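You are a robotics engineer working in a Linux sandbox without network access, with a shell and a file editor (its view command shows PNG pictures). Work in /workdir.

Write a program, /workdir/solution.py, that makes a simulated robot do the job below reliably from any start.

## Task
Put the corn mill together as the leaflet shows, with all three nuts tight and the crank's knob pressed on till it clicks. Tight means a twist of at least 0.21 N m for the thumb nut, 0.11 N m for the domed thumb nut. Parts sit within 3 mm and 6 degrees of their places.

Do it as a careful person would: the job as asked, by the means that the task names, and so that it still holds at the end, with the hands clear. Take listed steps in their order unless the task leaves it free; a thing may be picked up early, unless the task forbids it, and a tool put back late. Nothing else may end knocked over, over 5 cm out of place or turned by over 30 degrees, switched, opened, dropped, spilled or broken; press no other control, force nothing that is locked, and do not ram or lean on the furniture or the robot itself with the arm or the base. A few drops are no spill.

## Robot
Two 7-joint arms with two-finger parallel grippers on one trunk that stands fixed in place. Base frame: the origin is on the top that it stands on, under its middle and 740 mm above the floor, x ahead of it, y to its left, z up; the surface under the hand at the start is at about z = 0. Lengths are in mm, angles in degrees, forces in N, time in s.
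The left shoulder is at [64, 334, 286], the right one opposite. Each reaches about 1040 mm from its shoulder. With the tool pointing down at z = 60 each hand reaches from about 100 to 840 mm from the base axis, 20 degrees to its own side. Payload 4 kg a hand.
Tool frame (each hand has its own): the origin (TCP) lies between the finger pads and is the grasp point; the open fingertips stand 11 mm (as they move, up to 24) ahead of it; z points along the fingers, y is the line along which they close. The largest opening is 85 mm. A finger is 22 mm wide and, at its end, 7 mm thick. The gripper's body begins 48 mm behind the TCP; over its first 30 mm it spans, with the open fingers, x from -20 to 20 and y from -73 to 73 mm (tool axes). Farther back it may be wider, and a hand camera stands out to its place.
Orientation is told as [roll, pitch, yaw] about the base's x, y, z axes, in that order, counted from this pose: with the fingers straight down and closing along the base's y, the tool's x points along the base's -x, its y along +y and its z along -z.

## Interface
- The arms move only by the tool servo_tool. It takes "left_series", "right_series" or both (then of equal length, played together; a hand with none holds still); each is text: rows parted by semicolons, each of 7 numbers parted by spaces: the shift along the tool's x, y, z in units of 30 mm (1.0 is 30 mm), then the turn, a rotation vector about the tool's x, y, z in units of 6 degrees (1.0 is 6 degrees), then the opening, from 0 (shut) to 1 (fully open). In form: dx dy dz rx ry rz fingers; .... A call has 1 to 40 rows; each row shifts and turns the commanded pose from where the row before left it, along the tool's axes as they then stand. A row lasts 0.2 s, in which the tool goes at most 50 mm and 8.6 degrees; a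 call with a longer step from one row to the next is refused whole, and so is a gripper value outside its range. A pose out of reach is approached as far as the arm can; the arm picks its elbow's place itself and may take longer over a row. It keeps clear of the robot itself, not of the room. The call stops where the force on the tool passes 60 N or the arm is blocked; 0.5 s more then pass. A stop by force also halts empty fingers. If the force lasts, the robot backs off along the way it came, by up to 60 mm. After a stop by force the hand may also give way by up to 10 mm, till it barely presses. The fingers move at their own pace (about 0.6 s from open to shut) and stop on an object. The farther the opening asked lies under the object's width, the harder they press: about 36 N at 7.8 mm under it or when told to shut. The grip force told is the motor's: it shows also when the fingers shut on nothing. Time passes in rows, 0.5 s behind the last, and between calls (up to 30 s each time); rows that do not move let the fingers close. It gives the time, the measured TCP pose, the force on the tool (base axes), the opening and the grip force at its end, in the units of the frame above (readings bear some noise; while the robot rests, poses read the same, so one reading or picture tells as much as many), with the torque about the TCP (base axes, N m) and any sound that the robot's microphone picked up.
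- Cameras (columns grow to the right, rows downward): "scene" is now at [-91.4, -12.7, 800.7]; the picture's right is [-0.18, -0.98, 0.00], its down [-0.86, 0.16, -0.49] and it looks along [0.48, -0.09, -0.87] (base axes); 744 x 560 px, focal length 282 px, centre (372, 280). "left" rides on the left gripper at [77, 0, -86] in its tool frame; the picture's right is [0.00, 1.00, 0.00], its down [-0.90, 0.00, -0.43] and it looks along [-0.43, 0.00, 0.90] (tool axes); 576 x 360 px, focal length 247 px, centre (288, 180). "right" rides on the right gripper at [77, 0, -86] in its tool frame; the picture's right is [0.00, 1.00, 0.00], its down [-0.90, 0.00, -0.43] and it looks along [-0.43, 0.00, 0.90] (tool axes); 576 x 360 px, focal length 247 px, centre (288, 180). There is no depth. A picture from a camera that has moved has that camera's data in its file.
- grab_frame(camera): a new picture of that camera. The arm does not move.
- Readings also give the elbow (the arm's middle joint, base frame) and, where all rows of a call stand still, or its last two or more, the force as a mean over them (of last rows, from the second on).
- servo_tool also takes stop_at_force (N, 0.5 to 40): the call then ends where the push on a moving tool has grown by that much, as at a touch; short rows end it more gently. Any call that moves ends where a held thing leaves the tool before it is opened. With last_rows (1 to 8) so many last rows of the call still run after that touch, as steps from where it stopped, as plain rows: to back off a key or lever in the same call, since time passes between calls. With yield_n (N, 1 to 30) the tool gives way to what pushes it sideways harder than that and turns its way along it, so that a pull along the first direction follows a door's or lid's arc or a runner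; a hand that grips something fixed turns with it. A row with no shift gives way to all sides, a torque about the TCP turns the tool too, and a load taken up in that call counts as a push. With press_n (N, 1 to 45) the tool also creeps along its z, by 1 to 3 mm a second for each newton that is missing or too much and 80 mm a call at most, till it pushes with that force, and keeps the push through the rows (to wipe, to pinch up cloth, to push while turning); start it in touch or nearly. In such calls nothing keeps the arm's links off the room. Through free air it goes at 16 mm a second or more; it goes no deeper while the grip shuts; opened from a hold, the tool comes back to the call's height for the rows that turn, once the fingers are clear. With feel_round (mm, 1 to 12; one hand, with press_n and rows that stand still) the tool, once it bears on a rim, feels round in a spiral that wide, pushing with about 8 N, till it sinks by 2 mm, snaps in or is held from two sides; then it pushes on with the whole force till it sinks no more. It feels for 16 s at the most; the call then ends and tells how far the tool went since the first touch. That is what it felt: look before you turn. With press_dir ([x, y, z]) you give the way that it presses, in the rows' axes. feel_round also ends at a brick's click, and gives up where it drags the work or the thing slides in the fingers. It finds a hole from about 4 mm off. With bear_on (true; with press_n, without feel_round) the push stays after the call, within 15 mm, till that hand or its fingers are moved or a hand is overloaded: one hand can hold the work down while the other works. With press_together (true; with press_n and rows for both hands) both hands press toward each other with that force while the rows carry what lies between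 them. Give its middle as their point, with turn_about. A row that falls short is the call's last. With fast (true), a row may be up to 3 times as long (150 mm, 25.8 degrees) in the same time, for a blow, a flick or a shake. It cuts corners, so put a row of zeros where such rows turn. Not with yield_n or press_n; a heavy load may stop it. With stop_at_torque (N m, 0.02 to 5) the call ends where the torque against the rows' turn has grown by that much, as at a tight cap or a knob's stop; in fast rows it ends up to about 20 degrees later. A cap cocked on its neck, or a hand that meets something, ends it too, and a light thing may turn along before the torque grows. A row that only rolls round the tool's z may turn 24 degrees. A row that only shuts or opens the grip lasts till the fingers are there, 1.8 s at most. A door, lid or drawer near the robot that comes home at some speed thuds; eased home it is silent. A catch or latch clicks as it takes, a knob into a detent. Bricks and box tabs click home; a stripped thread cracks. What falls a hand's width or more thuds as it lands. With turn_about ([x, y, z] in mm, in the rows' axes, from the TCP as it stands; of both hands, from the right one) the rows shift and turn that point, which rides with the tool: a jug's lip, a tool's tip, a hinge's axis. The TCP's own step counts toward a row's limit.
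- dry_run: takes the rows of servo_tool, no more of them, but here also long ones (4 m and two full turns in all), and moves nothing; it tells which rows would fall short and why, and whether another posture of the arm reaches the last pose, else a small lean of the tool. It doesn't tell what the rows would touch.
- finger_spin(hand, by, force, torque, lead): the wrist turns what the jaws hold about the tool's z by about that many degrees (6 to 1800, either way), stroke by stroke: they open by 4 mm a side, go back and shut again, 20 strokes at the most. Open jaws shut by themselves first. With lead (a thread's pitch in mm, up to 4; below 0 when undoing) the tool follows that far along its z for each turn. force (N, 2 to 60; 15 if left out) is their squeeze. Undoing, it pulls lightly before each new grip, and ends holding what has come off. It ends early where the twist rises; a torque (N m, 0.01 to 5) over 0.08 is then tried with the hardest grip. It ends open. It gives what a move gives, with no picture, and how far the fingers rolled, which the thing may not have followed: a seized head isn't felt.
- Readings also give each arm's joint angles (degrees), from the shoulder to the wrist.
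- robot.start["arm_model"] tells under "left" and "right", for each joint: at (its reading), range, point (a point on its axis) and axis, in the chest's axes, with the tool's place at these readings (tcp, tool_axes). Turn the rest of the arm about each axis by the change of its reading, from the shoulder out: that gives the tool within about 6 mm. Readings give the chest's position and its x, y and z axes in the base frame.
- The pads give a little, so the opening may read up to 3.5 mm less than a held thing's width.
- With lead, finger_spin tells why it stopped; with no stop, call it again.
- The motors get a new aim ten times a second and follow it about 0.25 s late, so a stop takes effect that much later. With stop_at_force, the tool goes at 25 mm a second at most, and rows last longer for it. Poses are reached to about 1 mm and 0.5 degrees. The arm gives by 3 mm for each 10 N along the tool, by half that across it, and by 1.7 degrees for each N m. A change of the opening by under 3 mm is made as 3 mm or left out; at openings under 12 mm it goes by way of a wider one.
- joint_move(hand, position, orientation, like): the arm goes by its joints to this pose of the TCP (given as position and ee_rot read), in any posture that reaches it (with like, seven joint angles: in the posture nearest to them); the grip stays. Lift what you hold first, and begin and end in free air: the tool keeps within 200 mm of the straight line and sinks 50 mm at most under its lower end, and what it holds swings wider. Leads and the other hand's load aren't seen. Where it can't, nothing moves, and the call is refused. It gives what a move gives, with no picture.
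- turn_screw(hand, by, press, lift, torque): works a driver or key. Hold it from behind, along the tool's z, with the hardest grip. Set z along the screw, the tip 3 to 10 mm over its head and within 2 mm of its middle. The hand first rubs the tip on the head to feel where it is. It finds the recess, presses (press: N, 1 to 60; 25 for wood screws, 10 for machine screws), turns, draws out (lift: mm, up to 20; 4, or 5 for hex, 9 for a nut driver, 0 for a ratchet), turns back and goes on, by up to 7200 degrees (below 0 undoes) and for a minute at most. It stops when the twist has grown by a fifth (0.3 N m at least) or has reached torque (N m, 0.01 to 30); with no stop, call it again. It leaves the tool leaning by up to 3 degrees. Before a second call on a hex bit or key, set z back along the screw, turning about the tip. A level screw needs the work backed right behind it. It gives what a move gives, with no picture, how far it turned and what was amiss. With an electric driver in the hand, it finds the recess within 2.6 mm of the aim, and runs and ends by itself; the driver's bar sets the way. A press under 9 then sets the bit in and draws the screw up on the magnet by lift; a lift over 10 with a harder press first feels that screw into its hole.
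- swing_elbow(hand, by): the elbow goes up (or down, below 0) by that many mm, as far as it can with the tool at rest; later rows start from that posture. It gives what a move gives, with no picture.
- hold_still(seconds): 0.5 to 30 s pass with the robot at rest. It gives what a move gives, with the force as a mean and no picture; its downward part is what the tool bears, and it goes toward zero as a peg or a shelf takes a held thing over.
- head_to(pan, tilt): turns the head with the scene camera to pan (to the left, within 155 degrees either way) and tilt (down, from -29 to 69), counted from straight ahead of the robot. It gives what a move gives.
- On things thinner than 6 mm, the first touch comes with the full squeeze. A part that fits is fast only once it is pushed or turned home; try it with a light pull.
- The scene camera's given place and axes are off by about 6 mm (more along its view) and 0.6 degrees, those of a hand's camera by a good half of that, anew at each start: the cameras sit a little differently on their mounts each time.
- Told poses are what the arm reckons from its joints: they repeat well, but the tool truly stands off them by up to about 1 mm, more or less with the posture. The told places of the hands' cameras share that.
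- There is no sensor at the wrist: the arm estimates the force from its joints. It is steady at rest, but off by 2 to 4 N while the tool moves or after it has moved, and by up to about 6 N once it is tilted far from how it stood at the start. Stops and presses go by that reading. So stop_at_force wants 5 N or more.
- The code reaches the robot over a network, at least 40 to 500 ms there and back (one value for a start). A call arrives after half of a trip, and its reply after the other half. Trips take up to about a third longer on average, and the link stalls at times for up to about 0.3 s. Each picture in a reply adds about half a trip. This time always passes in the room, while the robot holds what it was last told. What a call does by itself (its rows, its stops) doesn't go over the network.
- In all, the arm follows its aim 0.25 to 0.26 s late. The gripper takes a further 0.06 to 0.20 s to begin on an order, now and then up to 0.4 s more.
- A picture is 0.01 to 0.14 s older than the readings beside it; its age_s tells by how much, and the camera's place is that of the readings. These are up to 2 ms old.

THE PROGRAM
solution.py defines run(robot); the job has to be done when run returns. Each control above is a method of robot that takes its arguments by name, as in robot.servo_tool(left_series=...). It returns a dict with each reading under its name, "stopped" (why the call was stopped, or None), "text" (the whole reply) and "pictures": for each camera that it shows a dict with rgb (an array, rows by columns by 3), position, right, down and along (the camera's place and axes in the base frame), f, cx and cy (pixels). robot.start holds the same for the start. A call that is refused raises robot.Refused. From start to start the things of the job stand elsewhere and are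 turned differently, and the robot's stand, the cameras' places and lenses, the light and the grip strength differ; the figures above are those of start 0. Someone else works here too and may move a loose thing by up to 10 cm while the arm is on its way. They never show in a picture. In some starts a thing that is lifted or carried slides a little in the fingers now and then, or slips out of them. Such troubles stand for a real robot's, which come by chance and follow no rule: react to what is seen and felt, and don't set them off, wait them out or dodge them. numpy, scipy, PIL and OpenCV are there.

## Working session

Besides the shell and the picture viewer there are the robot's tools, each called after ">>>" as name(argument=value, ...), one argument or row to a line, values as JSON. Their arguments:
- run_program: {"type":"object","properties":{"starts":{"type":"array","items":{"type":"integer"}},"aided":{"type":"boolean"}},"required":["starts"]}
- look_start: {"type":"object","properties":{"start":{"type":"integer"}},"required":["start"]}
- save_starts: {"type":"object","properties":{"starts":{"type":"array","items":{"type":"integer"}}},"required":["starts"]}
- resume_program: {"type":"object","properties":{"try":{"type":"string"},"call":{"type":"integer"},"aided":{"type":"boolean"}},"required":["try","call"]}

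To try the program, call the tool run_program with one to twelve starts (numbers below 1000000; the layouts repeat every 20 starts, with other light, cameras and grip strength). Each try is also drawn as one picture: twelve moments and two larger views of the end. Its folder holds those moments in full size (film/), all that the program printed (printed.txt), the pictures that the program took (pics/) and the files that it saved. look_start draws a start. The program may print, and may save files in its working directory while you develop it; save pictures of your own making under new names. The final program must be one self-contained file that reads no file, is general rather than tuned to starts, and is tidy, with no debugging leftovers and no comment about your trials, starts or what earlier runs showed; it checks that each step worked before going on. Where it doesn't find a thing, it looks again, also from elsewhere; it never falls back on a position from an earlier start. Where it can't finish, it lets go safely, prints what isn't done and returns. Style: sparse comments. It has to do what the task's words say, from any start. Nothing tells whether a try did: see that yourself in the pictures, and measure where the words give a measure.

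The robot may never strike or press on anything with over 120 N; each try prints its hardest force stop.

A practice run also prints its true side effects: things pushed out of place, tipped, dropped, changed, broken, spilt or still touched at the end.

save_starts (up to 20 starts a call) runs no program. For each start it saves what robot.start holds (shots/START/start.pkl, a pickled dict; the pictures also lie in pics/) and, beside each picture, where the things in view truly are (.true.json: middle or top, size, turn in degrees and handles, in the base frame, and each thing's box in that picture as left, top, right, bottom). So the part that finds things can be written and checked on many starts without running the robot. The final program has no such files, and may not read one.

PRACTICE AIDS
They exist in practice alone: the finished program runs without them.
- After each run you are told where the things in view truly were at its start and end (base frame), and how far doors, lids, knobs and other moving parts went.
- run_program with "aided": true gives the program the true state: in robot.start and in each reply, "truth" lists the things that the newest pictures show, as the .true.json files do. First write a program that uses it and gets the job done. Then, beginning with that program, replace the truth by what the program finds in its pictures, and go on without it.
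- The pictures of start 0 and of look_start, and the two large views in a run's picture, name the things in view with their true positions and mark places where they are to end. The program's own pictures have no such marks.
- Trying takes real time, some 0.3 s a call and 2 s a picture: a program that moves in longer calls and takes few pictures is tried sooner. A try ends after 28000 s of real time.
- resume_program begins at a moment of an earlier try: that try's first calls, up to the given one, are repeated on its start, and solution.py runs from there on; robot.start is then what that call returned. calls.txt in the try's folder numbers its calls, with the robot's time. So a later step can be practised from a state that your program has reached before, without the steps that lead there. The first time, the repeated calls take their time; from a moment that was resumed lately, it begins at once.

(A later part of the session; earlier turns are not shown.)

>>> run_program(
  starts=[100,101,102,103,104,105,106,107,108,109,110,111],
)

```text
start 100: the program ran to its end; ended at 2258 s after 835 calls; force stops 0; side effects: none; picture: runs/020_start100/film.png
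truly, at the start (base frame, mm): corn mill case middle [357.0, -110.0, 88.0], turned 163.0 degrees; meal drawer middle [201.0, 141.0, 22.0], turned 153.0 degrees; ring burr middle [569.0, 269.0, 13.0], turned -39.0 degrees; spindle middle [287.0, 338.0, 84.0], turned -64.0 degrees; cone burr middle [351.0, 259.0, 16.0], turned -48.0 degrees; hopper middle [422.0, 103.0, 29.0], turned -154.0 degrees; bridge middle [425.0, -459.0, 6.0], turned -6.0 degrees; brass bush middle [207.0, -322.0, 12.0], turned 102.0 degrees; crank middle [320.0, -362.0, 16.0], turned 149.0 degrees; sleeve middle [449.0, 219.0, 38.0], turned -91.0 degrees; sleeve middle [407.0, 334.0, 38.0], turned -100.0 degrees; thumb nut middle [154.0, -329.0, 8.0], turned 38.0 degrees; thumb nut middle [258.0, -463.0, 8.0], turned -56.0 degrees; crank knob middle [253.0, -253.0, 15.0], turned -2.0 degrees; leaflet middle [620.0, -20.0, 133.0], turned -87.0 degrees
truly, at the end (base frame, mm): corn mill case middle [357.0, -111.0, 88.0], turned 163.0 degrees; meal drawer middle [364.0, -90.0, 34.0], turned 163.0 degrees; hopper middle [356.0, -110.0, 121.0], turned -6.0 degrees; bridge middle [357.0, -110.0, 156.0], turned -17.0 degrees; setting ring middle [357.0, -110.0, 183.0], turned -115.0 degrees; crank middle [318.0, -98.0, 204.0], turned 161.0 degrees; sleeve middle [273.0, -85.0, 112.0], turned -129.0 degrees; thumb nut middle [273.0, -85.0, 170.0], turned -23.0 degrees; thumb nut middle [441.0, -136.0, 170.0], turned 117.0 degrees; domed thumb nut middle [357.0, -111.0, 213.0], turned -52.0 degrees; crank knob middle [279.0, -84.0, 221.0], turned -14.0 degrees; spindle holder middle [286.0, 338.0, 14.0], turned -64.0 degrees
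sleeve: the sleeve slipped out of the fingers
sleeve: the sleeve slipped out of the fingers
thumb nut: the thumb nut slipped out of the fingers
crank: the crank slipped out of the fingers
crank: the crank slipped out of the fingers
knob: the knob slipped out of the fingers
The mill is put together.

start 101: the program ran to its end; ended at 3249 s after 1424 calls; force stops 0; side effects: none; picture: runs/020_start101/film.png
truly, at the start (base frame, mm): corn mill case middle [333.0, -94.0, 88.0], turned 20.0 degrees; meal drawer middle [241.0, 116.0, 22.0], turned -92.0 degrees; ring burr middle [285.0, 437.0, 13.0], turned 148.0 degrees; spindle middle [256.0, 287.0, 84.0], turned -106.0 degrees; cone burr middle [568.0, 242.0, 16.0], turned 53.0 degrees; hopper middle [401.0, 97.0, 29.0], turned -75.0 degrees; bridge middle [504.0, -390.0, 6.0], turned -3.0 degrees; brass bush middle [304.0, -358.0, 12.0], turned -53.0 degrees; setting ring middle [378.0, -481.0, 8.0], turned 179.0 degrees; crank middle [469.0, -568.0, 16.0], turned -2.0 degrees; sleeve middle [501.0, 187.0, 38.0], turned -78.0 degrees; sleeve middle [314.0, 216.0, 38.0], turned -60.0 degrees; thumb nut middle [144.0, -121.0, 8.0], turned 124.0 degrees; thumb nut middle [170.0, 17.0, 8.0], turned 130.0 degrees; crank knob middle [168.0, -274.0, 15.0], turned 134.0 degrees; leaflet middle [579.0, -85.0, 133.0], turned -90.0 degrees
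truly, at the end (base frame, mm): corn mill case middle [334.0, -93.0, 88.0], turned 21.0 degrees; meal drawer middle [341.0, -113.0, 34.0], turned 21.0 degrees; ring burr middle [334.0, -93.0, 87.0], turned -10.0 degrees; spindle middle [334.0, -93.0, 137.0], turned 111.0 degrees; cone burr middle [334.0, -93.0, 100.0], turned 0.0 degrees; hopper middle [334.0, -94.0, 121.0], turned -84.0 degrees; bridge middle [334.0, -94.0, 156.0], turned 21.0 degrees; brass bush middle [334.0, -93.0, 162.0], turned -2.0 degrees; setting ring middle [378.0, -481.0, 8.0], turned 179.0 degrees; crank middle [469.0, -568.0, 16.0], turned -2.0 degrees; sleeve middle [252.0, -125.0, 112.0], turned 153.0 degrees; sleeve middle [416.0, -62.0, 112.0], turned 142.0 degrees; thumb nut middle [144.0, -121.0, 8.0], turned 124.0 degrees; thumb nut middle [416.0, -62.0, 170.0], turned 125.0 degrees; domed thumb nut middle [176.0, -533.0, 10.0], turned 173.0 degrees; crank knob middle [168.0, -274.0, 15.0], turned 134.0 degrees
thumb nut: the thumb nut is 11 mm off its seat
thumb nut: the thumb nut does not get tight
thumb nut: the thumb nut does not get tight
thumb nut: the thumb nut does not get tight
thumb nut: the thumb nut does not get tight
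thumb nut: the thumb nut does not get tight
thumb nut: the thumb nut does not get tight
thumb nut: the thumb nut does not get tight
thumb nut: the thumb nut does not get tight
thumb nut: the thumb nut does not get tight
thumb nut: the thumb nut does not get tight
thumb nut: the thumb nut does not get tight
Not fitted: thumb nut, thumb nut, setting ring, crank, domed nut, knob.

start 102: the program ran to its end; ended at 2027 s after 708 calls; force stops 0; side effects: none; picture: runs/020_start102/film.png
truly, at the start (base frame, mm): corn mill case middle [390.0, 111.0, 88.0], turned -88.0 degrees; meal drawer middle [139.0, 195.0, 22.0], turned 173.0 degrees; ring burr middle [170.0, 399.0, 13.0], turned -47.0 degrees; spindle middle [258.0, 468.0, 84.0], turned -75.0 degrees; cone burr middle [584.0, 448.0, 16.0], turned 105.0 degrees; hopper middle [351.0, 338.0, 29.0], turned -67.0 degrees; bridge middle [421.0, -235.0, 6.0], turned -70.0 degrees; brass bush middle [119.0, 78.0, 12.0], turned 124.0 degrees; setting ring middle [376.0, -60.0, 8.0], turned -16.0 degrees; crank middle [295.0, -181.0, 16.0], turned 49.0 degrees; sleeve middle [465.0, 427.0, 38.0], turned -76.0 degrees; sleeve middle [407.0, 519.0, 38.0], turned -90.0 degrees; thumb nut middle [183.0, -326.0, 8.0], turned -9.0 degrees; thumb nut middle [244.0, 66.0, 8.0], turned -9.0 degrees; domed thumb nut middle [151.0, -384.0, 10.0], turned -11.0 degrees; crank knob middle [80.0, -247.0, 15.0], turned -95.0 degrees
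truly, at the end (base frame, mm): corn mill case middle [390.0, 111.0, 88.0], turned -88.0 degrees; meal drawer middle [369.0, 110.0, 34.0], turned -88.0 degrees; ring burr middle [389.0, 110.0, 87.0], turned -165.0 degrees; cone burr middle [390.0, 110.0, 100.0], turned 45.0 degrees; hopper middle [390.0, 110.0, 121.0], turned -34.0 degrees; bridge middle [391.0, 110.0, 156.0], turned -88.0 degrees; brass bush middle [391.0, 110.0, 162.0], turned -162.0 degrees; setting ring middle [391.0, 109.0, 183.0], turned 78.0 degrees; crank middle [391.0, 69.0, 204.0], turned -90.0 degrees; sleeve middle [387.0, 198.0, 112.0], turned -103.0 degrees; sleeve middle [393.0, 23.0, 112.0], turned 76.0 degrees; thumb nut middle [393.0, 23.0, 170.0], turned -45.0 degrees; thumb nut middle [387.0, 199.0, 170.0], turned -28.0 degrees; domed thumb nut middle [391.0, 109.0, 213.0], turned -10.0 degrees; crank knob middle [391.0, 27.0, 220.0], turned 164.0 degrees; spindle holder middle [258.0, 468.0, 14.0], turned -75.0 degrees
drawer: the thumb nut is not as it seemed
thumb nut: the thumb nut slipped out of the fingers
thumb nut: the thumb nut slipped out of the fingers
The mill is put together.

start 103: the program ran to its end; ended at 1731 s after 632 calls; force stops 0; side effects: none; picture: runs/020_start103/film.png
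truly, at the start (base frame, mm): corn mill case middle [428.0, 1.0, 88.0], turned -93.0 degrees; meal drawer middle [122.0, 99.0, 22.0], turned 158.0 degrees; ring burr middle [234.0, 433.0, 13.0], turned -7.0 degrees; spindle middle [455.0, 462.0, 84.0], turned -89.0 degrees; cone burr middle [376.0, 511.0, 16.0], turned 4.0 degrees; hopper middle [393.0, 234.0, 29.0], turned -109.0 degrees; bridge middle [545.0, -250.0, 6.0], turned 14.0 degrees; brass bush middle [255.0, -53.0, 12.0], turned -124.0 degrees; setting ring middle [359.0, -303.0, 8.0], turned -18.0 degrees; crank middle [373.0, -189.0, 16.0], turned 33.0 degrees; sleeve middle [517.0, 369.0, 38.0], turned -87.0 degrees; sleeve middle [402.0, 403.0, 38.0], turned -56.0 degrees; thumb nut middle [464.0, -142.0, 8.0], turned 90.0 degrees; thumb nut middle [321.0, 117.0, 8.0], turned 82.0 degrees; domed thumb nut middle [518.0, -384.0, 10.0], turned 172.0 degrees; crank knob middle [280.0, -192.0, 15.0], turned 21.0 degrees
truly, at the end (base frame, mm): corn mill case middle [428.0, 1.0, 88.0], turned -93.0 degrees; meal drawer middle [406.0, 3.0, 34.0], turned -93.0 degrees; ring burr middle [428.0, 1.0, 87.0], turned 20.0 degrees; cone burr middle [428.0, 0.0, 100.0], turned 86.0 degrees; hopper middle [428.0, 1.0, 121.0], turned -126.0 degrees; bridge middle [428.0, 0.0, 156.0], turned 87.0 degrees; setting ring middle [428.0, 0.0, 183.0], turned -36.0 degrees; crank middle [424.0, -41.0, 204.0], turned -96.0 degrees; sleeve middle [423.0, -87.0, 112.0], turned 105.0 degrees; sleeve middle [431.0, 89.0, 112.0], turned -179.0 degrees; thumb nut middle [423.0, -87.0, 170.0], turned -178.0 degrees; thumb nut middle [432.0, 89.0, 170.0], turned -80.0 degrees; domed thumb nut middle [428.0, -1.0, 213.0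], turned -149.0 degrees; crank knob middle [420.0, -82.0, 220.0], turned -176.0 degrees
hopper: the hopper is not where it was
The mill is put together.

start 104: the program ran to its end; ended at 1433 s after 524 calls; force stops 0; side effects: none; picture: runs/020_start104/film.png
truly, at the start (base frame, mm): corn mill case middle [362.0, 33.0, 88.0], turned -95.0 degrees; meal drawer middle [233.0, 233.0, 22.0], turned -82.0 degrees; ring burr middle [467.0, 439.0, 13.0], turned 173.0 degrees; spindle middle [210.0, 342.0, 84.0], turned -55.0 degrees; cone burr middle [391.0, 279.0, 16.0], turned 155.0 degrees; hopper middle [135.0, 82.0, 29.0], turned 71.0 degrees; bridge middle [504.0, -285.0, 6.0], turned -167.0 degrees; brass bush middle [284.0, -292.0, 12.0], turned -4.0 degrees; setting ring middle [302.0, -347.0, 8.0], turned 149.0 degrees; crank middle [212.0, -60.0, 16.0], turned -70.0 degrees; sleeve middle [468.0, 358.0, 38.0], turned -97.0 degrees; sleeve middle [393.0, 352.0, 38.0], turned -84.0 degrees; thumb nut middle [266.0, -153.0, 8.0], turned 121.0 degrees; thumb nut middle [139.0, -44.0, 8.0], turned -15.0 degrees; domed thumb nut middle [64.0, -135.0, 10.0], turned 69.0 degrees; crank knob middle [381.0, -382.0, 15.0], turned -98.0 degrees
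truly, at the end (base frame, mm): corn mill case middle [362.0, 33.0, 88.0], turned -95.0 degrees; meal drawer middle [341.0, 35.0, 34.0], turned -95.0 degrees; ring burr middle [363.0, 33.0, 87.0], turned 63.0 degrees; spindle middle [362.0, 33.0, 137.0], turned -5.0 degrees; cone burr middle [362.0, 33.0, 100.0], turned -106.0 degrees; hopper middle [363.0, 32.0, 121.0], turned -115.0 degrees; bridge middle [362.0, 34.0, 156.0], turned -95.0 degrees; brass bush middle [304.0, -325.0, 14.0], turned -88.0 degrees; setting ring middle [302.0, -356.0, 8.0], turned 148.0 degrees; crank middle [212.0, -60.0, 16.0], turned -70.0 degrees; sleeve middle [354.0, -55.0, 112.0], turned 115.0 degrees; sleeve middle [370.0, 121.0, 112.0], turned 166.0 degrees; thumb nut middle [266.0, -153.0, 8.0], turned 121.0 degrees; thumb nut middle [139.0, -44.0, 8.0], turned -15.0 degrees; domed thumb nut middle [64.0, -135.0, 10.0], turned 69.0 degrees; crank knob middle [381.0, -382.0, 15.0], turned -98.0 degrees
sleeve: the sleeve slipped out of the fingers
bridge: the bridge slipped out of the fingers
bush: the bush slipped out of the fingers
bush: the bush is not to be found
bush: the bush is not to be found
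bush: the bush is not to be found
bush: the bush is not to be found
bush: the bush is not to be found
bush: the bush is not to be found
bush: the bush is not to be found
bush: the bush is not to be found
bush: the bush is not to be found
bush: the bush is not to be found
bush: the bush is not to be found
Not fitted: bush, thumb nut, thumb nut, setting ring, crank, domed nut, knob.

start 105: the program ran to its end; ended at 1887 s after 729 calls; force stops 0; side effects: none; picture: runs/020_start105/film.png
truly, at the start (base frame, mm): corn mill case middle [329.0, -40.0, 88.0], turned -139.0 degrees; meal drawer middle [277.0, 190.0, 22.0], turned -92.0 degrees; ring burr middle [526.0, 469.0, 13.0], turned 177.0 degrees; spindle middle [226.0, 349.0, 84.0], turned -82.0 degrees; cone burr middle [578.0, 279.0, 16.0], turned 152.0 degrees; hopper middle [464.0, 184.0, 29.0], turned -86.0 degrees; bridge middle [496.0, -346.0, 6.0], turned -93.0 degrees; brass bush middle [634.0, -272.0, 12.0], turned 115.0 degrees; setting ring middle [300.0, -471.0, 8.0], turned -18.0 degrees; crank middle [359.0, -307.0, 16.0], turned 174.0 degrees; sleeve middle [368.0, 286.0, 38.0], turned -63.0 degrees; sleeve middle [330.0, 378.0, 38.0], turned -66.0 degrees; thumb nut middle [406.0, -376.0, 8.0], turned -41.0 degrees; thumb nut middle [280.0, -245.0, 8.0], turned 143.0 degrees; crank knob middle [199.0, -217.0, 15.0], turned 52.0 degrees; leaflet middle [634.0, -11.0, 133.0], turned -91.0 degrees
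truly, at the end (base frame, mm): corn mill case middle [329.0, -40.0, 88.0], turned -139.0 degrees; meal drawer middle [315.0, -24.0, 34.0], turned -139.0 degrees; ring burr middle [330.0, -40.0, 87.0], turned 114.0 degrees; spindle middle [329.0, -40.0, 137.0], turned -51.0 degrees; cone burr middle [329.0, -40.0, 100.0], turned -91.0 degrees; hopper middle [329.0, -40.0, 121.0], turned 60.0 degrees; bridge middle [329.0, -40.0, 156.0], turned 41.0 degrees; brass bush middle [329.0, -40.0, 162.0], turned -23.0 degrees; setting ring middle [328.0, -40.0, 183.0], turned 147.0 degrees; crank middle [297.0, -66.0, 204.0], turned -141.0 degrees; sleeve middle [396.0, 18.0, 112.0], turned -6.0 degrees; sleeve middle [262.0, -98.0, 112.0], turned -69.0 degrees; thumb nut middle [262.0, -97.0, 170.0], turned 52.0 degrees; thumb nut middle [396.0, 18.0, 170.0], turned 5.0 degrees; domed thumb nut middle [328.0, -41.0, 213.0], turned -135.0 degrees; crank knob middle [264.0, -91.0, 220.0], turned 149.0 degrees
bridge: the bridge slipped out of the fingers
setting ring: the setting ring slipped out of the fingers
domed nut: the domed nut slipped out of the fingers
The mill is put together.

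start 106: the program ran to its end; ended at 1601 s after 619 calls; force stops 0; side effects: none; picture: runs/020_start106/film.png
truly, at the start (base frame, mm): corn mill case middle [416.0, 72.0, 88.0], turned -91.0 degrees; meal drawer middle [173.0, 36.0, 22.0], turned -83.0 degrees; ring burr middle [294.0, 280.0, 13.0], turned -169.0 degrees; spindle middle [313.0, 383.0, 84.0], turned -125.0 degrees; cone burr middle [417.0, 617.0, 16.0], turned -144.0 degrees; hopper middle [412.0, 256.0, 29.0], turned -87.0 degrees; bridge middle [607.0, -313.0, 6.0], turned -90.0 degrees; brass bush middle [302.0, -22.0, 12.0], turned 73.0 degrees; setting ring middle [373.0, -135.0, 8.0], turned -166.0 degrees; crank middle [177.0, -223.0, 16.0], turned 112.0 degrees; sleeve middle [504.0, 402.0, 38.0], turned -87.0 degrees; sleeve middle [521.0, 356.0, 38.0], turned -81.0 degrees; thumb nut middle [437.0, -163.0, 8.0], turned -114.0 degrees; thumb nut middle [506.0, -314.0, 8.0], turned 133.0 degrees; domed thumb nut middle [157.0, -108.0, 10.0], turned 92.0 degrees; crank knob middle [335.0, -281.0, 15.0], turned 77.0 degrees
truly, at the end (base frame, mm): corn mill case middle [416.0, 72.0, 88.0], turned -91.0 degrees; meal drawer middle [395.0, 73.0, 34.0], turned -91.0 degrees; ring burr middle [417.0, 72.0, 87.0], turned 175.0 degrees; cone burr middle [416.0, 72.0, 100.0], turned -45.0 degrees; hopper middle [417.0, 73.0, 121.0], turned -88.0 degrees; bridge middle [417.0, 72.0, 156.0], turned -91.0 degrees; brass bush middle [417.0, 72.0, 162.0], turned 13.0 degrees; setting ring middle [417.0, 71.0, 183.0], turned 179.0 degrees; crank middle [414.0, 31.0, 204.0], turned -93.0 degrees; sleeve middle [419.0, 160.0, 112.0], turned -118.0 degrees;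 sleeve middle [414.0, -16.0, 112.0], turned -68.0 degrees; thumb nut middle [414.0, -16.0, 170.0], turned -165.0 degrees; thumb nut middle [418.0, 160.0, 170.0], turned -166.0 degrees; domed thumb nut middle [417.0, 71.0, 213.0], turned -1.0 degrees; crank knob middle [412.0, -11.0, 220.0], turned 7.0 degrees; spindle holder middle [312.0, 383.0, 14.0], turned -125.0 degrees
domed nut: the domed nut is 4 mm off its seat
The mill is put together.

start 107: the program ran to its end; ended at 1918 s after 658 calls; force stops 0; side effects: none; picture: runs/020_start107/film.png
truly, at the start (base frame, mm): corn mill case middle [336.0, -59.0, 88.0], turned -44.0 degrees; meal drawer middle [-33.0, -201.0, 22.0], turned -9.0 degrees; spindle middle [8.0, 160.0, 84.0], turned -73.0 degrees; cone burr middle [-62.0, 262.0, 16.0], turned -156.0 degrees; hopper middle [144.0, 17.0, 29.0], turned -40.0 degrees; bridge middle [662.0, -175.0, 6.0], turned 19.0 degrees; brass bush middle [417.0, -272.0, 12.0], turned -115.0 degrees; setting ring middle [395.0, -507.0, 8.0], turned -22.0 degrees; crank middle [168.0, -148.0, 16.0], turned 95.0 degrees; sleeve middle [185.0, 170.0, 38.0], turned -36.0 degrees; sleeve middle [113.0, 252.0, 38.0], turned -10.0 degrees; thumb nut middle [227.0, -367.0, 8.0], turned -131.0 degrees; thumb nut middle [348.0, -330.0, 8.0], turned 173.0 degrees; domed thumb nut middle [500.0, -360.0, 10.0], turned -81.0 degrees; crank knob middle [609.0, -415.0, 15.0], turned -113.0 degrees; leaflet middle [469.0, 66.0, 133.0], turned -45.0 degrees
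truly, at the end (base frame, mm): corn mill case middle [336.0, -59.0, 88.0], turned -44.0 degrees; meal drawer middle [321.0, -74.0, 34.0], turned -44.0 degrees; ring burr middle [336.0, -60.0, 87.0], turned -23.0 degrees; spindle middle [337.0, -59.0, 137.0], turned 132.0 degrees; cone burr middle [336.0, -59.0, 100.0], turned 30.0 degrees; hopper middle [336.0, -59.0, 121.0], turned -35.0 degrees; bridge middle [337.0, -59.0, 156.0], turned -44.0 degrees; brass bush middle [337.0, -59.0, 162.0], turned -54.0 degrees; setting ring middle [337.0, -59.0, 183.0], turned 177.0 degrees; crank middle [365.0, -89.0, 204.0], turned -48.0 degrees; sleeve middle [399.0, -120.0, 112.0], turned 17.0 degrees; sleeve middle [274.0, 3.0, 112.0], turned -114.0 degrees; thumb nut middle [399.0, -121.0, 170.0], turned -55.0 degrees; thumb nut middle [273.0, 2.0, 170.0], turned -113.0 degrees; domed thumb nut middle [338.0, -59.0, 213.0], turned -97.0 degrees; crank knob middle [393.0, -120.0, 220.0], turned -59.0 degrees
ring burr: the left arm has no free way
sleeve: the left arm is in the way
The mill is put together.

start 108: the program ran to its end; ended at 457 s after 215 calls; force stops 0; side effects: mill drawer is still touched; picture: runs/020_start108/film.png
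truly, at the start (base frame, mm): corn mill case middle [395.0, 65.0, 88.0], turned -90.0 degrees; meal drawer middle [252.0, 281.0, 22.0], turned -34.0 degrees; ring burr middle [503.0, 541.0, 13.0], turned 34.0 degrees; spindle middle [279.0, 444.0, 84.0], turned -71.0 degrees; cone burr middle [312.0, 548.0, 16.0], turned 138.0 degrees; hopper middle [204.0, 113.0, 29.0], turned -175.0 degrees; bridge middle [221.0, -449.0, 6.0], turned -8.0 degrees; brass bush middle [400.0, -309.0, 12.0], turned 44.0 degrees; setting ring middle [242.0, -134.0, 8.0], turned 11.0 degrees; crank middle [365.0, -175.0, 16.0], turned 4.0 degrees; sleeve middle [429.0, 402.0, 38.0], turned -110.0 degrees; sleeve middle [544.0, 340.0, 38.0], turned -109.0 degrees; thumb nut middle [372.0, 237.0, 8.0], turned 102.0 degrees; thumb nut middle [444.0, -90.0, 8.0], turned -10.0 degrees; domed thumb nut middle [294.0, 97.0, 10.0], turned 104.0 degrees; crank knob middle [480.0, -201.0, 15.0], turned 16.0 degrees
truly, at the end (base frame, mm): corn mill case middle [395.0, 65.0, 88.0], turned -90.0 degrees; meal drawer middle [260.0, 63.0, 220.0], turned -90.0 degrees; ring burr middle [503.0, 541.0, 13.0], turned 34.0 degrees; spindle middle [279.0, 444.0, 84.0], turned -71.0 degrees; cone burr middle [312.0, 548.0, 16.0], turned 138.0 degrees; hopper middle [555.0, -364.0, 29.0], turned 109.0 degrees; bridge middle [221.0, -449.0, 6.0], turned -8.0 degrees; brass bush middle [400.0, -309.0, 12.0], turned 44.0 degrees; setting ring middle [242.0, -134.0, 8.0], turned 11.0 degrees; crank middle [365.0, -175.0, 16.0], turned 4.0 degrees; sleeve middle [429.0, 402.0, 38.0], turned -110.0 degrees; sleeve middle [544.0, 340.0, 38.0], turned -109.0 degrees; thumb nut middle [372.0, 237.0, 8.0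], turned 102.0 degrees; thumb nut middle [444.0, -90.0, 8.0], turned -10.0 degrees; domed thumb nut middle [201.0, -56.0, 10.0], turned 74.0 degrees; crank knob middle [480.0, -201.0, 15.0], turned 16.0 degrees
drawer: the drawer does not enter
drawer: the drawer does not enter
drawer: there is no place for the drawer
drawer: the drawer does not enter
drawer: there is no place for the drawer
drawer: the drawer does not enter
drawer: there is no place for the drawer
drawer: the drawer does not enter
drawer: there is no place for the drawer
drawer: the drawer does not enter
drawer: there is no place for the drawer
drawer: the drawer does not enter
Not fitted: drawer, ring burr, spindle, cone burr, hopper, sleeve, sleeve, bridge, bush, thumb nut, thumb nut, setting ring, crank, domed nut, knob.

start 109: the program ran to its end; ended at 1828 s after 699 calls; force stops 0; side effects: none; picture: runs/020_start109/film.png
truly, at the start (base frame, mm): corn mill case middle [419.0, 74.0, 88.0], turned -103.0 degrees; meal drawer middle [206.0, 137.0, 22.0], turned -83.0 degrees; ring burr middle [626.0, 344.0, 13.0], turned 146.0 degrees; spindle middle [221.0, 396.0, 84.0], turned -124.0 degrees; cone burr middle [339.0, 424.0, 16.0], turned 18.0 degrees; hopper middle [360.0, 279.0, 29.0], turned -77.0 degrees; bridge middle [549.0, -285.0, 6.0], turned -18.0 degrees; brass bush middle [217.0, -84.0, 12.0], turned -147.0 degrees; setting ring middle [407.0, -376.0, 8.0], turned 83.0 degrees; crank middle [384.0, -145.0, 16.0], turned 93.0 degrees; sleeve middle [458.0, 362.0, 38.0], turned -115.0 degrees; sleeve middle [501.0, 315.0, 38.0], turned -122.0 degrees; thumb nut middle [291.0, -16.0, 8.0], turned -22.0 degrees; thumb nut middle [468.0, -94.0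, 8.0], turned 38.0 degrees; domed thumb nut middle [485.0, -149.0, 10.0], turned 129.0 degrees; crank knob middle [190.0, -407.0, 15.0], turned -104.0 degrees
truly, at the end (base frame, mm): corn mill case middle [419.0, 74.0, 88.0], turned -103.0 degrees; meal drawer middle [398.0, 79.0, 34.0], turned -103.0 degrees; ring burr middle [419.0, 73.0, 87.0], turned 27.0 degrees; cone burr middle [419.0, 74.0, 100.0], turned -130.0 degrees; hopper middle [418.0, 73.0, 121.0], turned 119.0 degrees; bridge middle [419.0, 74.0, 156.0], turned 77.0 degrees; setting ring middle [419.0, 73.0, 183.0], turned 134.0 degrees; crank middle [408.0, 34.0, 204.0], turned -105.0 degrees; sleeve middle [440.0, 159.0, 112.0], turned -39.0 degrees; sleeve middle [398.0, -12.0, 112.0], turned -122.0 degrees; thumb nut middle [398.0, -12.0, 170.0], turned -17.0 degrees; thumb nut middle [439.0, 159.0, 170.0], turned -49.0 degrees; domed thumb nut middle [419.0, 73.0, 213.0], turned 137.0 degrees; crank knob middle [397.0, -6.0, 220.0], turned -3.0 degrees; spindle holder middle [221.0, 396.0, 14.0], turned -124.0 degrees
bridge: the bridge slipped out of the fingers
crank: the crank is not as it seemed
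domed nut: the domed nut is not on its thread
domed nut: the domed nut is not on its thread
The mill is put together.

start 110: the program ran to its end; ended at 1777 s after 659 calls; force stops 0; side effects: none; picture: runs/020_start110/film.png
truly, at the start (base frame, mm): corn mill case middle [269.0, -94.0, 88.0], turned 171.0 degrees; meal drawer middle [188.0, 93.0, 22.0], turned -125.0 degrees; ring burr middle [276.0, 417.0, 13.0], turned 105.0 degrees; spindle middle [282.0, 327.0, 84.0], turned -71.0 degrees; cone burr middle [403.0, 249.0, 16.0], turned 59.0 degrees; hopper middle [424.0, 90.0, 29.0], turned -109.0 degrees; bridge middle [405.0, -352.0, 6.0], turned -171.0 degrees; brass bush middle [599.0, -359.0, 12.0], turned -154.0 degrees; setting ring middle [185.0, -310.0, 8.0], turned -131.0 degrees; crank middle [333.0, -227.0, 16.0], turned -179.0 degrees; sleeve middle [550.0, 226.0, 38.0], turned -107.0 degrees; sleeve middle [371.0, 301.0, 38.0], turned -86.0 degrees; thumb nut middle [399.0, -436.0, 8.0], turned 168.0 degrees; thumb nut middle [358.0, -539.0, 8.0], turned -18.0 degrees; domed thumb nut middle [542.0, -439.0, 10.0], turned -72.0 degrees; leaflet middle [631.0, -74.0, 133.0], turned -88.0 degrees
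truly, at the end (base frame, mm): corn mill case middle [269.0, -94.0, 88.0], turned 171.0 degrees; meal drawer middle [273.0, -73.0, 34.0], turned 171.0 degrees; ring burr middle [269.0, -95.0, 87.0], turned 80.0 degrees; hopper middle [270.0, -94.0, 121.0], turned 75.0 degrees; bridge middle [270.0, -94.0, 156.0], turned 171.0 degrees; setting ring middle [269.0, -94.0, 183.0], turned 179.0 degrees; crank middle [229.0, -86.0, 204.0], turned 169.0 degrees; sleeve middle [183.0, -80.0, 112.0], turned -41.0 degrees; sleeve middle [356.0, -108.0, 112.0], turned -5.0 degrees; thumb nut middle [183.0, -80.0, 170.0], turned -28.0 degrees; thumb nut middle [356.0, -108.0, 170.0], turned 2.0 degrees; domed thumb nut middle [269.0, -94.0, 213.0], turned -126.0 degrees; crank knob middle [188.0, -78.0, 220.0], turned -85.0 degrees; spindle holder middle [282.0, 327.0, 14.0], turned -71.0 degrees
hopper: the hopper slipped out of the fingers
thumb nut: the thumb nut slipped out of the fingers
The mill is put together.

start 111: the program ran to its end; ended at 1631 s after 583 calls; force stops 0; side effects: none; picture: runs/020_start111/film.png
truly, at the start (base frame, mm): corn mill case middle [433.0, -4.0, 88.0], turned -90.0 degrees; meal drawer middle [160.0, 142.0, 22.0], turned 45.0 degrees; ring burr middle [538.0, 323.0, 13.0], turned -139.0 degrees; spindle middle [198.0, 315.0, 84.0], turned -126.0 degrees; cone burr middle [366.0, 154.0, 16.0], turned -167.0 degrees; hopper middle [184.0, -128.0, 29.0], turned 41.0 degrees; bridge middle [446.0, -481.0, 6.0], turned 101.0 degrees; brass bush middle [394.0, -230.0, 12.0], turned 38.0 degrees; setting ring middle [179.0, -329.0, 8.0], turned -75.0 degrees; crank middle [239.0, -573.0, 16.0], turned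 178.0 degrees; sleeve middle [508.0, 197.0, 38.0], turned -125.0 degrees; sleeve middle [322.0, 225.0, 38.0], turned -66.0 degrees; thumb nut middle [313.0, -155.0, 8.0], turned 97.0 degrees; thumb nut middle [191.0, -383.0, 8.0], turned 97.0 degrees; domed thumb nut middle [453.0, -269.0, 10.0], turned 65.0 degrees; crank knob middle [293.0, -319.0, 15.0], turned -100.0 degrees
truly, at the end (base frame, mm): corn mill case middle [433.0, -4.0, 88.0], turned -90.0 degrees; meal drawer middle [412.0, -3.0, 34.0], turned -90.0 degrees; ring burr middle [433.0, -5.0, 87.0], turned 175.0 degrees; cone burr middle [433.0, -3.0, 100.0], turned -24.0 degrees; hopper middle [433.0, -4.0, 121.0], turned 102.0 degrees; bridge middle [433.0, -3.0, 156.0], turned -90.0 degrees; setting ring middle [433.0, -4.0, 183.0], turned 105.0 degrees; crank middle [432.0, -44.0, 204.0], turned -91.0 degrees; sleeve middle [434.0, 84.0, 112.0], turned -95.0 degrees; sleeve middle [432.0, -92.0, 112.0], turned -36.0 degrees; thumb nut middle [433.0, 84.0, 170.0], turned 97.0 degrees; thumb nut middle [433.0, -92.0, 170.0], turned -38.0 degrees; domed thumb nut middle [434.0, -4.0, 213.0], turned -41.0 degrees; crank knob middle [431.0, -86.0, 220.0], turned -137.0 degrees; spindle holder middle [198.0, 315.0, 14.0], turned -126.0 degrees
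The mill is put together.
```

```bash
cd /workdir; ls runs/020_start101 runs/020_start101/film; ls runs/020_start101/pics | wc -l; head -c 1500 runs/020_start101/calls.txt; echo; grep -n finger_spin runs/020_start101/calls.txt | head -20 | cut -c1-300
```

```text
runs/020_start101:
calls.txt
film
film.png
pics
printed.txt
solution.py

runs/020_start101/film:
00_0s.png
01_43s.png
02_130s.png
03_314s.png
04_489s.png
05_763s.png
06_1064s.png
07_1312s.png
08_1625s.png
09_2221s.png
10_2728s.png
11_3249s.png
184
1 1.2 s servo_tool
2 2.4 s servo_tool
3 2.9 s grab_frame
4 3.9 s grab_frame
5 8.6 s joint_move
6 9.0 s grab_frame
7 10.7 s grab_frame
8 13.9 s joint_move
9 14.4 s grab_frame
10 15.9 s grab_frame
11 22.7 s joint_move
12 23.1 s grab_frame
13 26.1 s joint_move
14 26.6 s grab_frame
15 30.5 s joint_move
16 31.0 s grab_frame
17 35.1 s joint_move
18 35.6 s grab_frame
19 39.4 s joint_move
20 43.5 s joint_move
21 44.0 s grab_frame
22 50.9 s joint_move
23 51.4 s grab_frame
24 55.8 s joint_move
25 56.3 s grab_frame
26 61.0 s joint_move
27 61.6 s grab_frame
28 93.0 s joint_move
29 96.9 s joint_move
30 97.4 s grab_frame
31 101.6 s joint_move
32 102.0 s grab_frame
33 105.9 s joint_move
34 114.2 s joint_move
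35 117.0 s joint_move
36 117.5 s grab_frame
37 122.0 s joint_move
38 129.9 s joint_move
39 133.3 s joint_move
40 133.8 s grab_frame
41 138.6 s joint_move
42 144.0 s joint_move
43 144.5 s grab_frame
44 150.7 s joint_move
45 151.3 s grab_frame
46 158.2 s joint_move
47 163.1 s joint_move
48 163.6 s grab_frame
49 168.4 s joint_move
50 172.2 s joint_move
51 172.7 s grab_frame
52 206.6 s joint_move
53 210.9 s joint_move
54 211.4 s grab_frame
55 217.5 s joint_move
56 218.0 s grab_frame
57 221.3 s servo_tool
58 225.7 s joint_move
59 226.2 s grab_frame
60 229.0 s servo_tool
61 229.4 s grab_frame
62 231.2 s servo_tool
63 233.8 s servo_tool
64 235.3 s servo_tool
65 237.0 s servo_tool
66 238.6 s servo_tool
67 250.4 s joint_move
68 253.7 s joint_move
69 259.1 s joint_move
70 259.5 s grab_frame
71 26
288:288 778.6 s finger_spin
291:291 795.4 s finger_spin
294:294 811.8 s finger_spin
297:297 828.2 s finger_spin
300:300 844.5 s finger_spin
303:303 860.9 s finger_spin
306:306 877.2 s finger_spin
309:309 893.5 s finger_spin
312:312 910.0 s finger_spin
315:315 926.4 s finger_spin
318:318 942.9 s finger_spin
321:321 959.3 s finger_spin
324:324 975.6 s finger_spin
327:327 999.1 s finger_spin
344:344 1034.3 s finger_spin
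347:347 1040.0 s finger_spin
350:350 1045.2 s finger_spin
353:353 1050.3 s finger_spin
356:356 1056.5 s finger_spin
359:359 1062.7 s finger_spin
```

View /workdir/runs/020_start101/film.png

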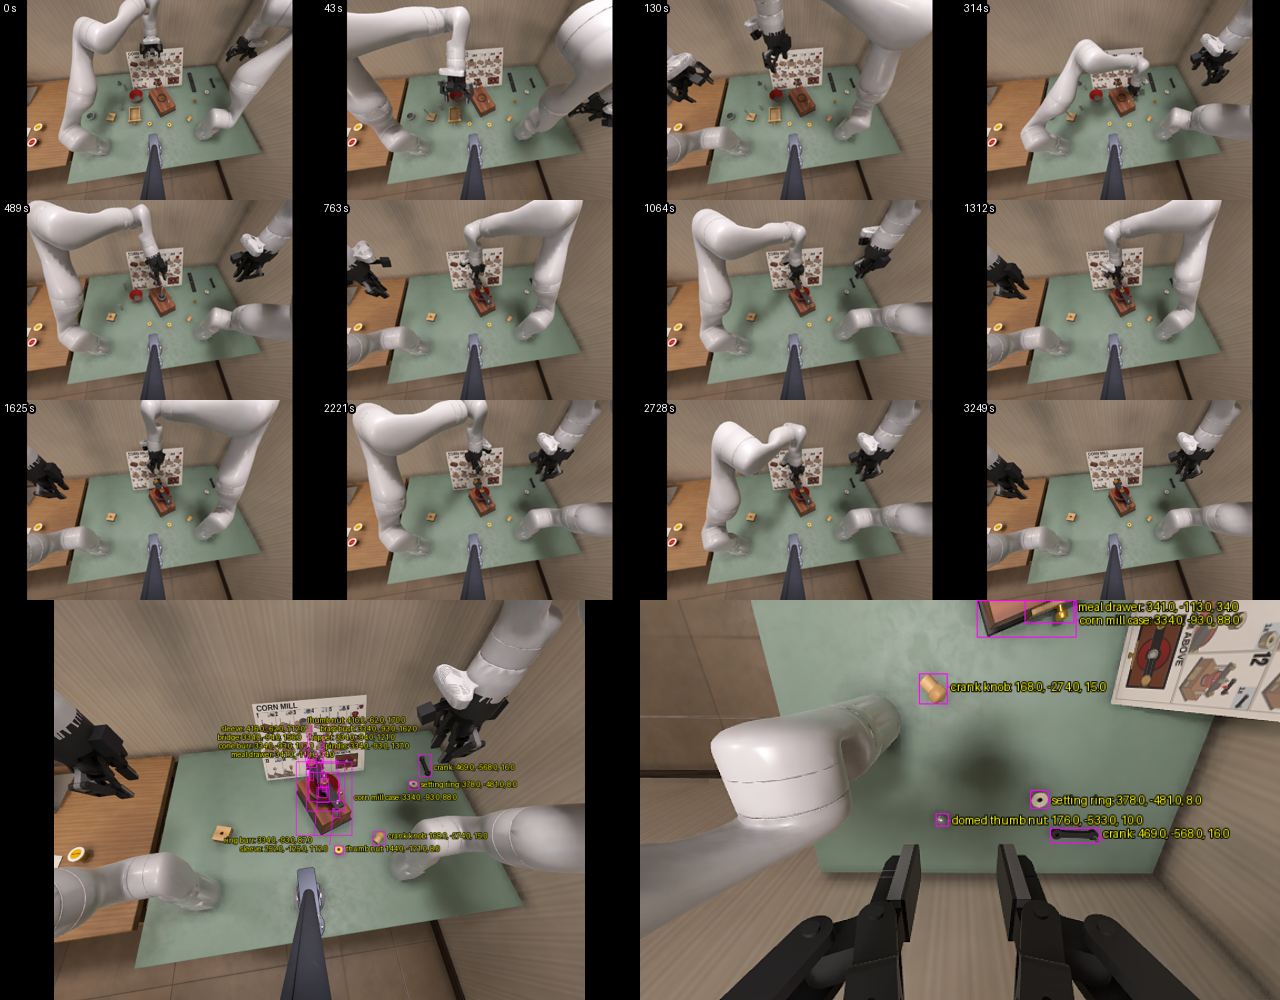

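```bash
cd /workdir; sed -n 270,350p runs/020_start101/calls.txt | tr '\n' ';'; echo; ls runs/020_start101/pics | tr '\n' ' '; cat runs/020_start101/pics/$(ls runs/020_start101/pics | grep json | tail -1)
```

```text
270 739.4 s joint_move;271 741.9 s joint_move;272 743.3 s servo_tool;273 743.9 s grab_frame;274 746.4 s servo_tool;275 746.9 s grab_frame;276 748.3 s servo_tool;277 750.3 s servo_tool;278 751.9 s servo_tool;279 753.6 s servo_tool;280 755.2 s servo_tool;281 759.4 s joint_move;282 759.9 s grab_frame;283 763.3 s servo_tool;284 763.8 s grab_frame;285 765.5 s servo_tool;286 768.2 s servo_tool;287 770.4 s servo_tool;288 778.6 s finger_spin;289 780.2 s servo_tool;290 786.1 s servo_tool;291 795.4 s finger_spin;292 796.9 s servo_tool;293 802.4 s servo_tool;294 811.8 s finger_spin;295 813.1 s servo_tool;296 818.7 s servo_tool;297 828.2 s finger_spin;298 829.6 s servo_tool;299 835.1 s servo_tool;300 844.5 s finger_spin;301 845.9 s servo_tool;302 851.5 s servo_tool;303 860.9 s finger_spin;304 862.2 s servo_tool;305 867.9 s servo_tool;306 877.2 s finger_spin;307 878.6 s servo_tool;308 884.2 s servo_tool;309 893.5 s finger_spin;310 894.9 s servo_tool;311 900.5 s servo_tool;312 910.0 s finger_spin;313 911.4 s servo_tool;314 917.0 s servo_tool;315 926.4 s finger_spin;316 927.8 s servo_tool;317 933.3 s servo_tool;318 942.9 s finger_spin;319 944.3 s servo_tool;320 949.8 s servo_tool;321 959.3 s finger_spin;322 960.6 s servo_tool;323 966.2 s servo_tool;324 975.6 s finger_spin;325 977.0 s servo_tool;326 982.5 s servo_tool;327 999.1 s finger_spin;328 1000.4 s servo_tool;329 1002.2 s servo_tool;330 1003.8 s servo_tool;331 1004.9 s servo_tool;332 1006.9 s servo_tool;333 1008.8 s servo_tool;334 1010.8 s servo_tool;335 1012.5 s servo_tool;336 1015.9 s joint_move;337 1023.6 s joint_move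;338 1024.9 s servo_tool;339 1025.5 s grab_frame;340 1028.0 s servo_tool;341 1028.5 s grab_frame;342 1030.2 s servo_tool;343 1032.1 s servo_tool;344 1034.3 s finger_spin;345 1035.9 s servo_tool;346 1037.9 s servo_tool;347 1040.0 s finger_spin;348 1041.6 s servo_tool;349 1043.2 s servo_tool;350 1045.2 s finger_spin;
000_left.json 000_left.png 000_right.json 000_right.png 000_scene.json 000_scene.png 003_scene.json 003_scene.png 004_left.json 004_left.png 007_left.json 007_left.png 008_right.json 008_right.png 011_right.json 011_right.png 012_scene.json 012_scene.png 015_right.json 015_right.png 017_left.json 017_left.png 020_left.json 020_left.png 022_right.json 022_right.png 027_right.json 027_right.png 030_left.json 030_left.png 032_left.json 032_left.png 035_left.json 035_left.png 040_left.json 040_left.png 043_right.json 043_right.png 048_left.json 048_left.png 054_right.json 054_right.png 058_left.json 058_left.png 061_left.json 061_left.png 065_right.json 065_right.png 069_left.json 069_left.png 073_right.json 073_right.png 075_right.json 075_right.png 079_right.json 079_right.png 081_right.json 081_right.png 092_right.json 092_right.png 095_right.json 095_right.png 098_right.json 098_right.png 108_right.json 108_right.png 1095_right.json 1095_right.png 1097_right.json 1097_right.png 1196_left.json 1196_left.png 1198_left.json 1198_left.png 122_left.json 122_left.png 127_left.json 127_left.png 1295_left.json 1295_left.png 1297_left.json 1297_left.png 129_left.json 129_left.png 138_left.json 138_left.png 1396_right.json 1396_right.png 1398_right.json 1398_right.png 140_left.json 140_left.png 150_left.json 150_left.png 152_left.json 152_left.png 160_left.json 160_left.png 163_left.json 163_left.png 174_left.json 174_left.png 176_left.json 176_left.png 184_left.json 184_left.png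 187_left.json 187_left.png 198_right.json 198_right.png 200_right.json 200_right.png 209_right.json 209_right.png 211_right.json 211_right.png 221_right.json 221_right.png 223_right.json 223_right.png 230_right.json 230_right.png 232_right.json 232_right.png 242_left.json 242_left.png 244_left.json 244_left.png 255_left.json 255_left.png 257_left.json 257_left.png 267_right.json 267_right.png 269_right.json 269_right.png 279_right.json 279_right.png 281_right.json 281_right.png 292_right.json 292_right.png 294_right.json 294_right.png 301_right.json 301_right.png 303_right.json 303_right.png 314_right.json 314_right.png 316_right.json 316_right.png 323_right.json 323_right.png 326_right.json 326_right.png 386_left.json 386_left.png 388_left.json 388_left.png 488_right.json 488_right.png 490_right.json 490_right.png 590_left.json 590_left.png 592_left.json 592_left.png 692_right.json 692_right.png 694_right.json 694_right.png 793_left.json 793_left.png 795_left.json 795_left.png 894_right.json 894_right.png 896_right.json 896_right.png 995_left.json 995_left.png 997_left.json 997_left.png {"position": [443.6, -134.8, 304.0], "right": [-0.9369, -0.3495, -0.0025], "down": [-0.3159, 0.8433, 0.4347], "along": [-0.1498, 0.4081, -0.9006], "f": 246.6, "cx": 288.0, "cy": 180.0, "age_s": 0.03}
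```

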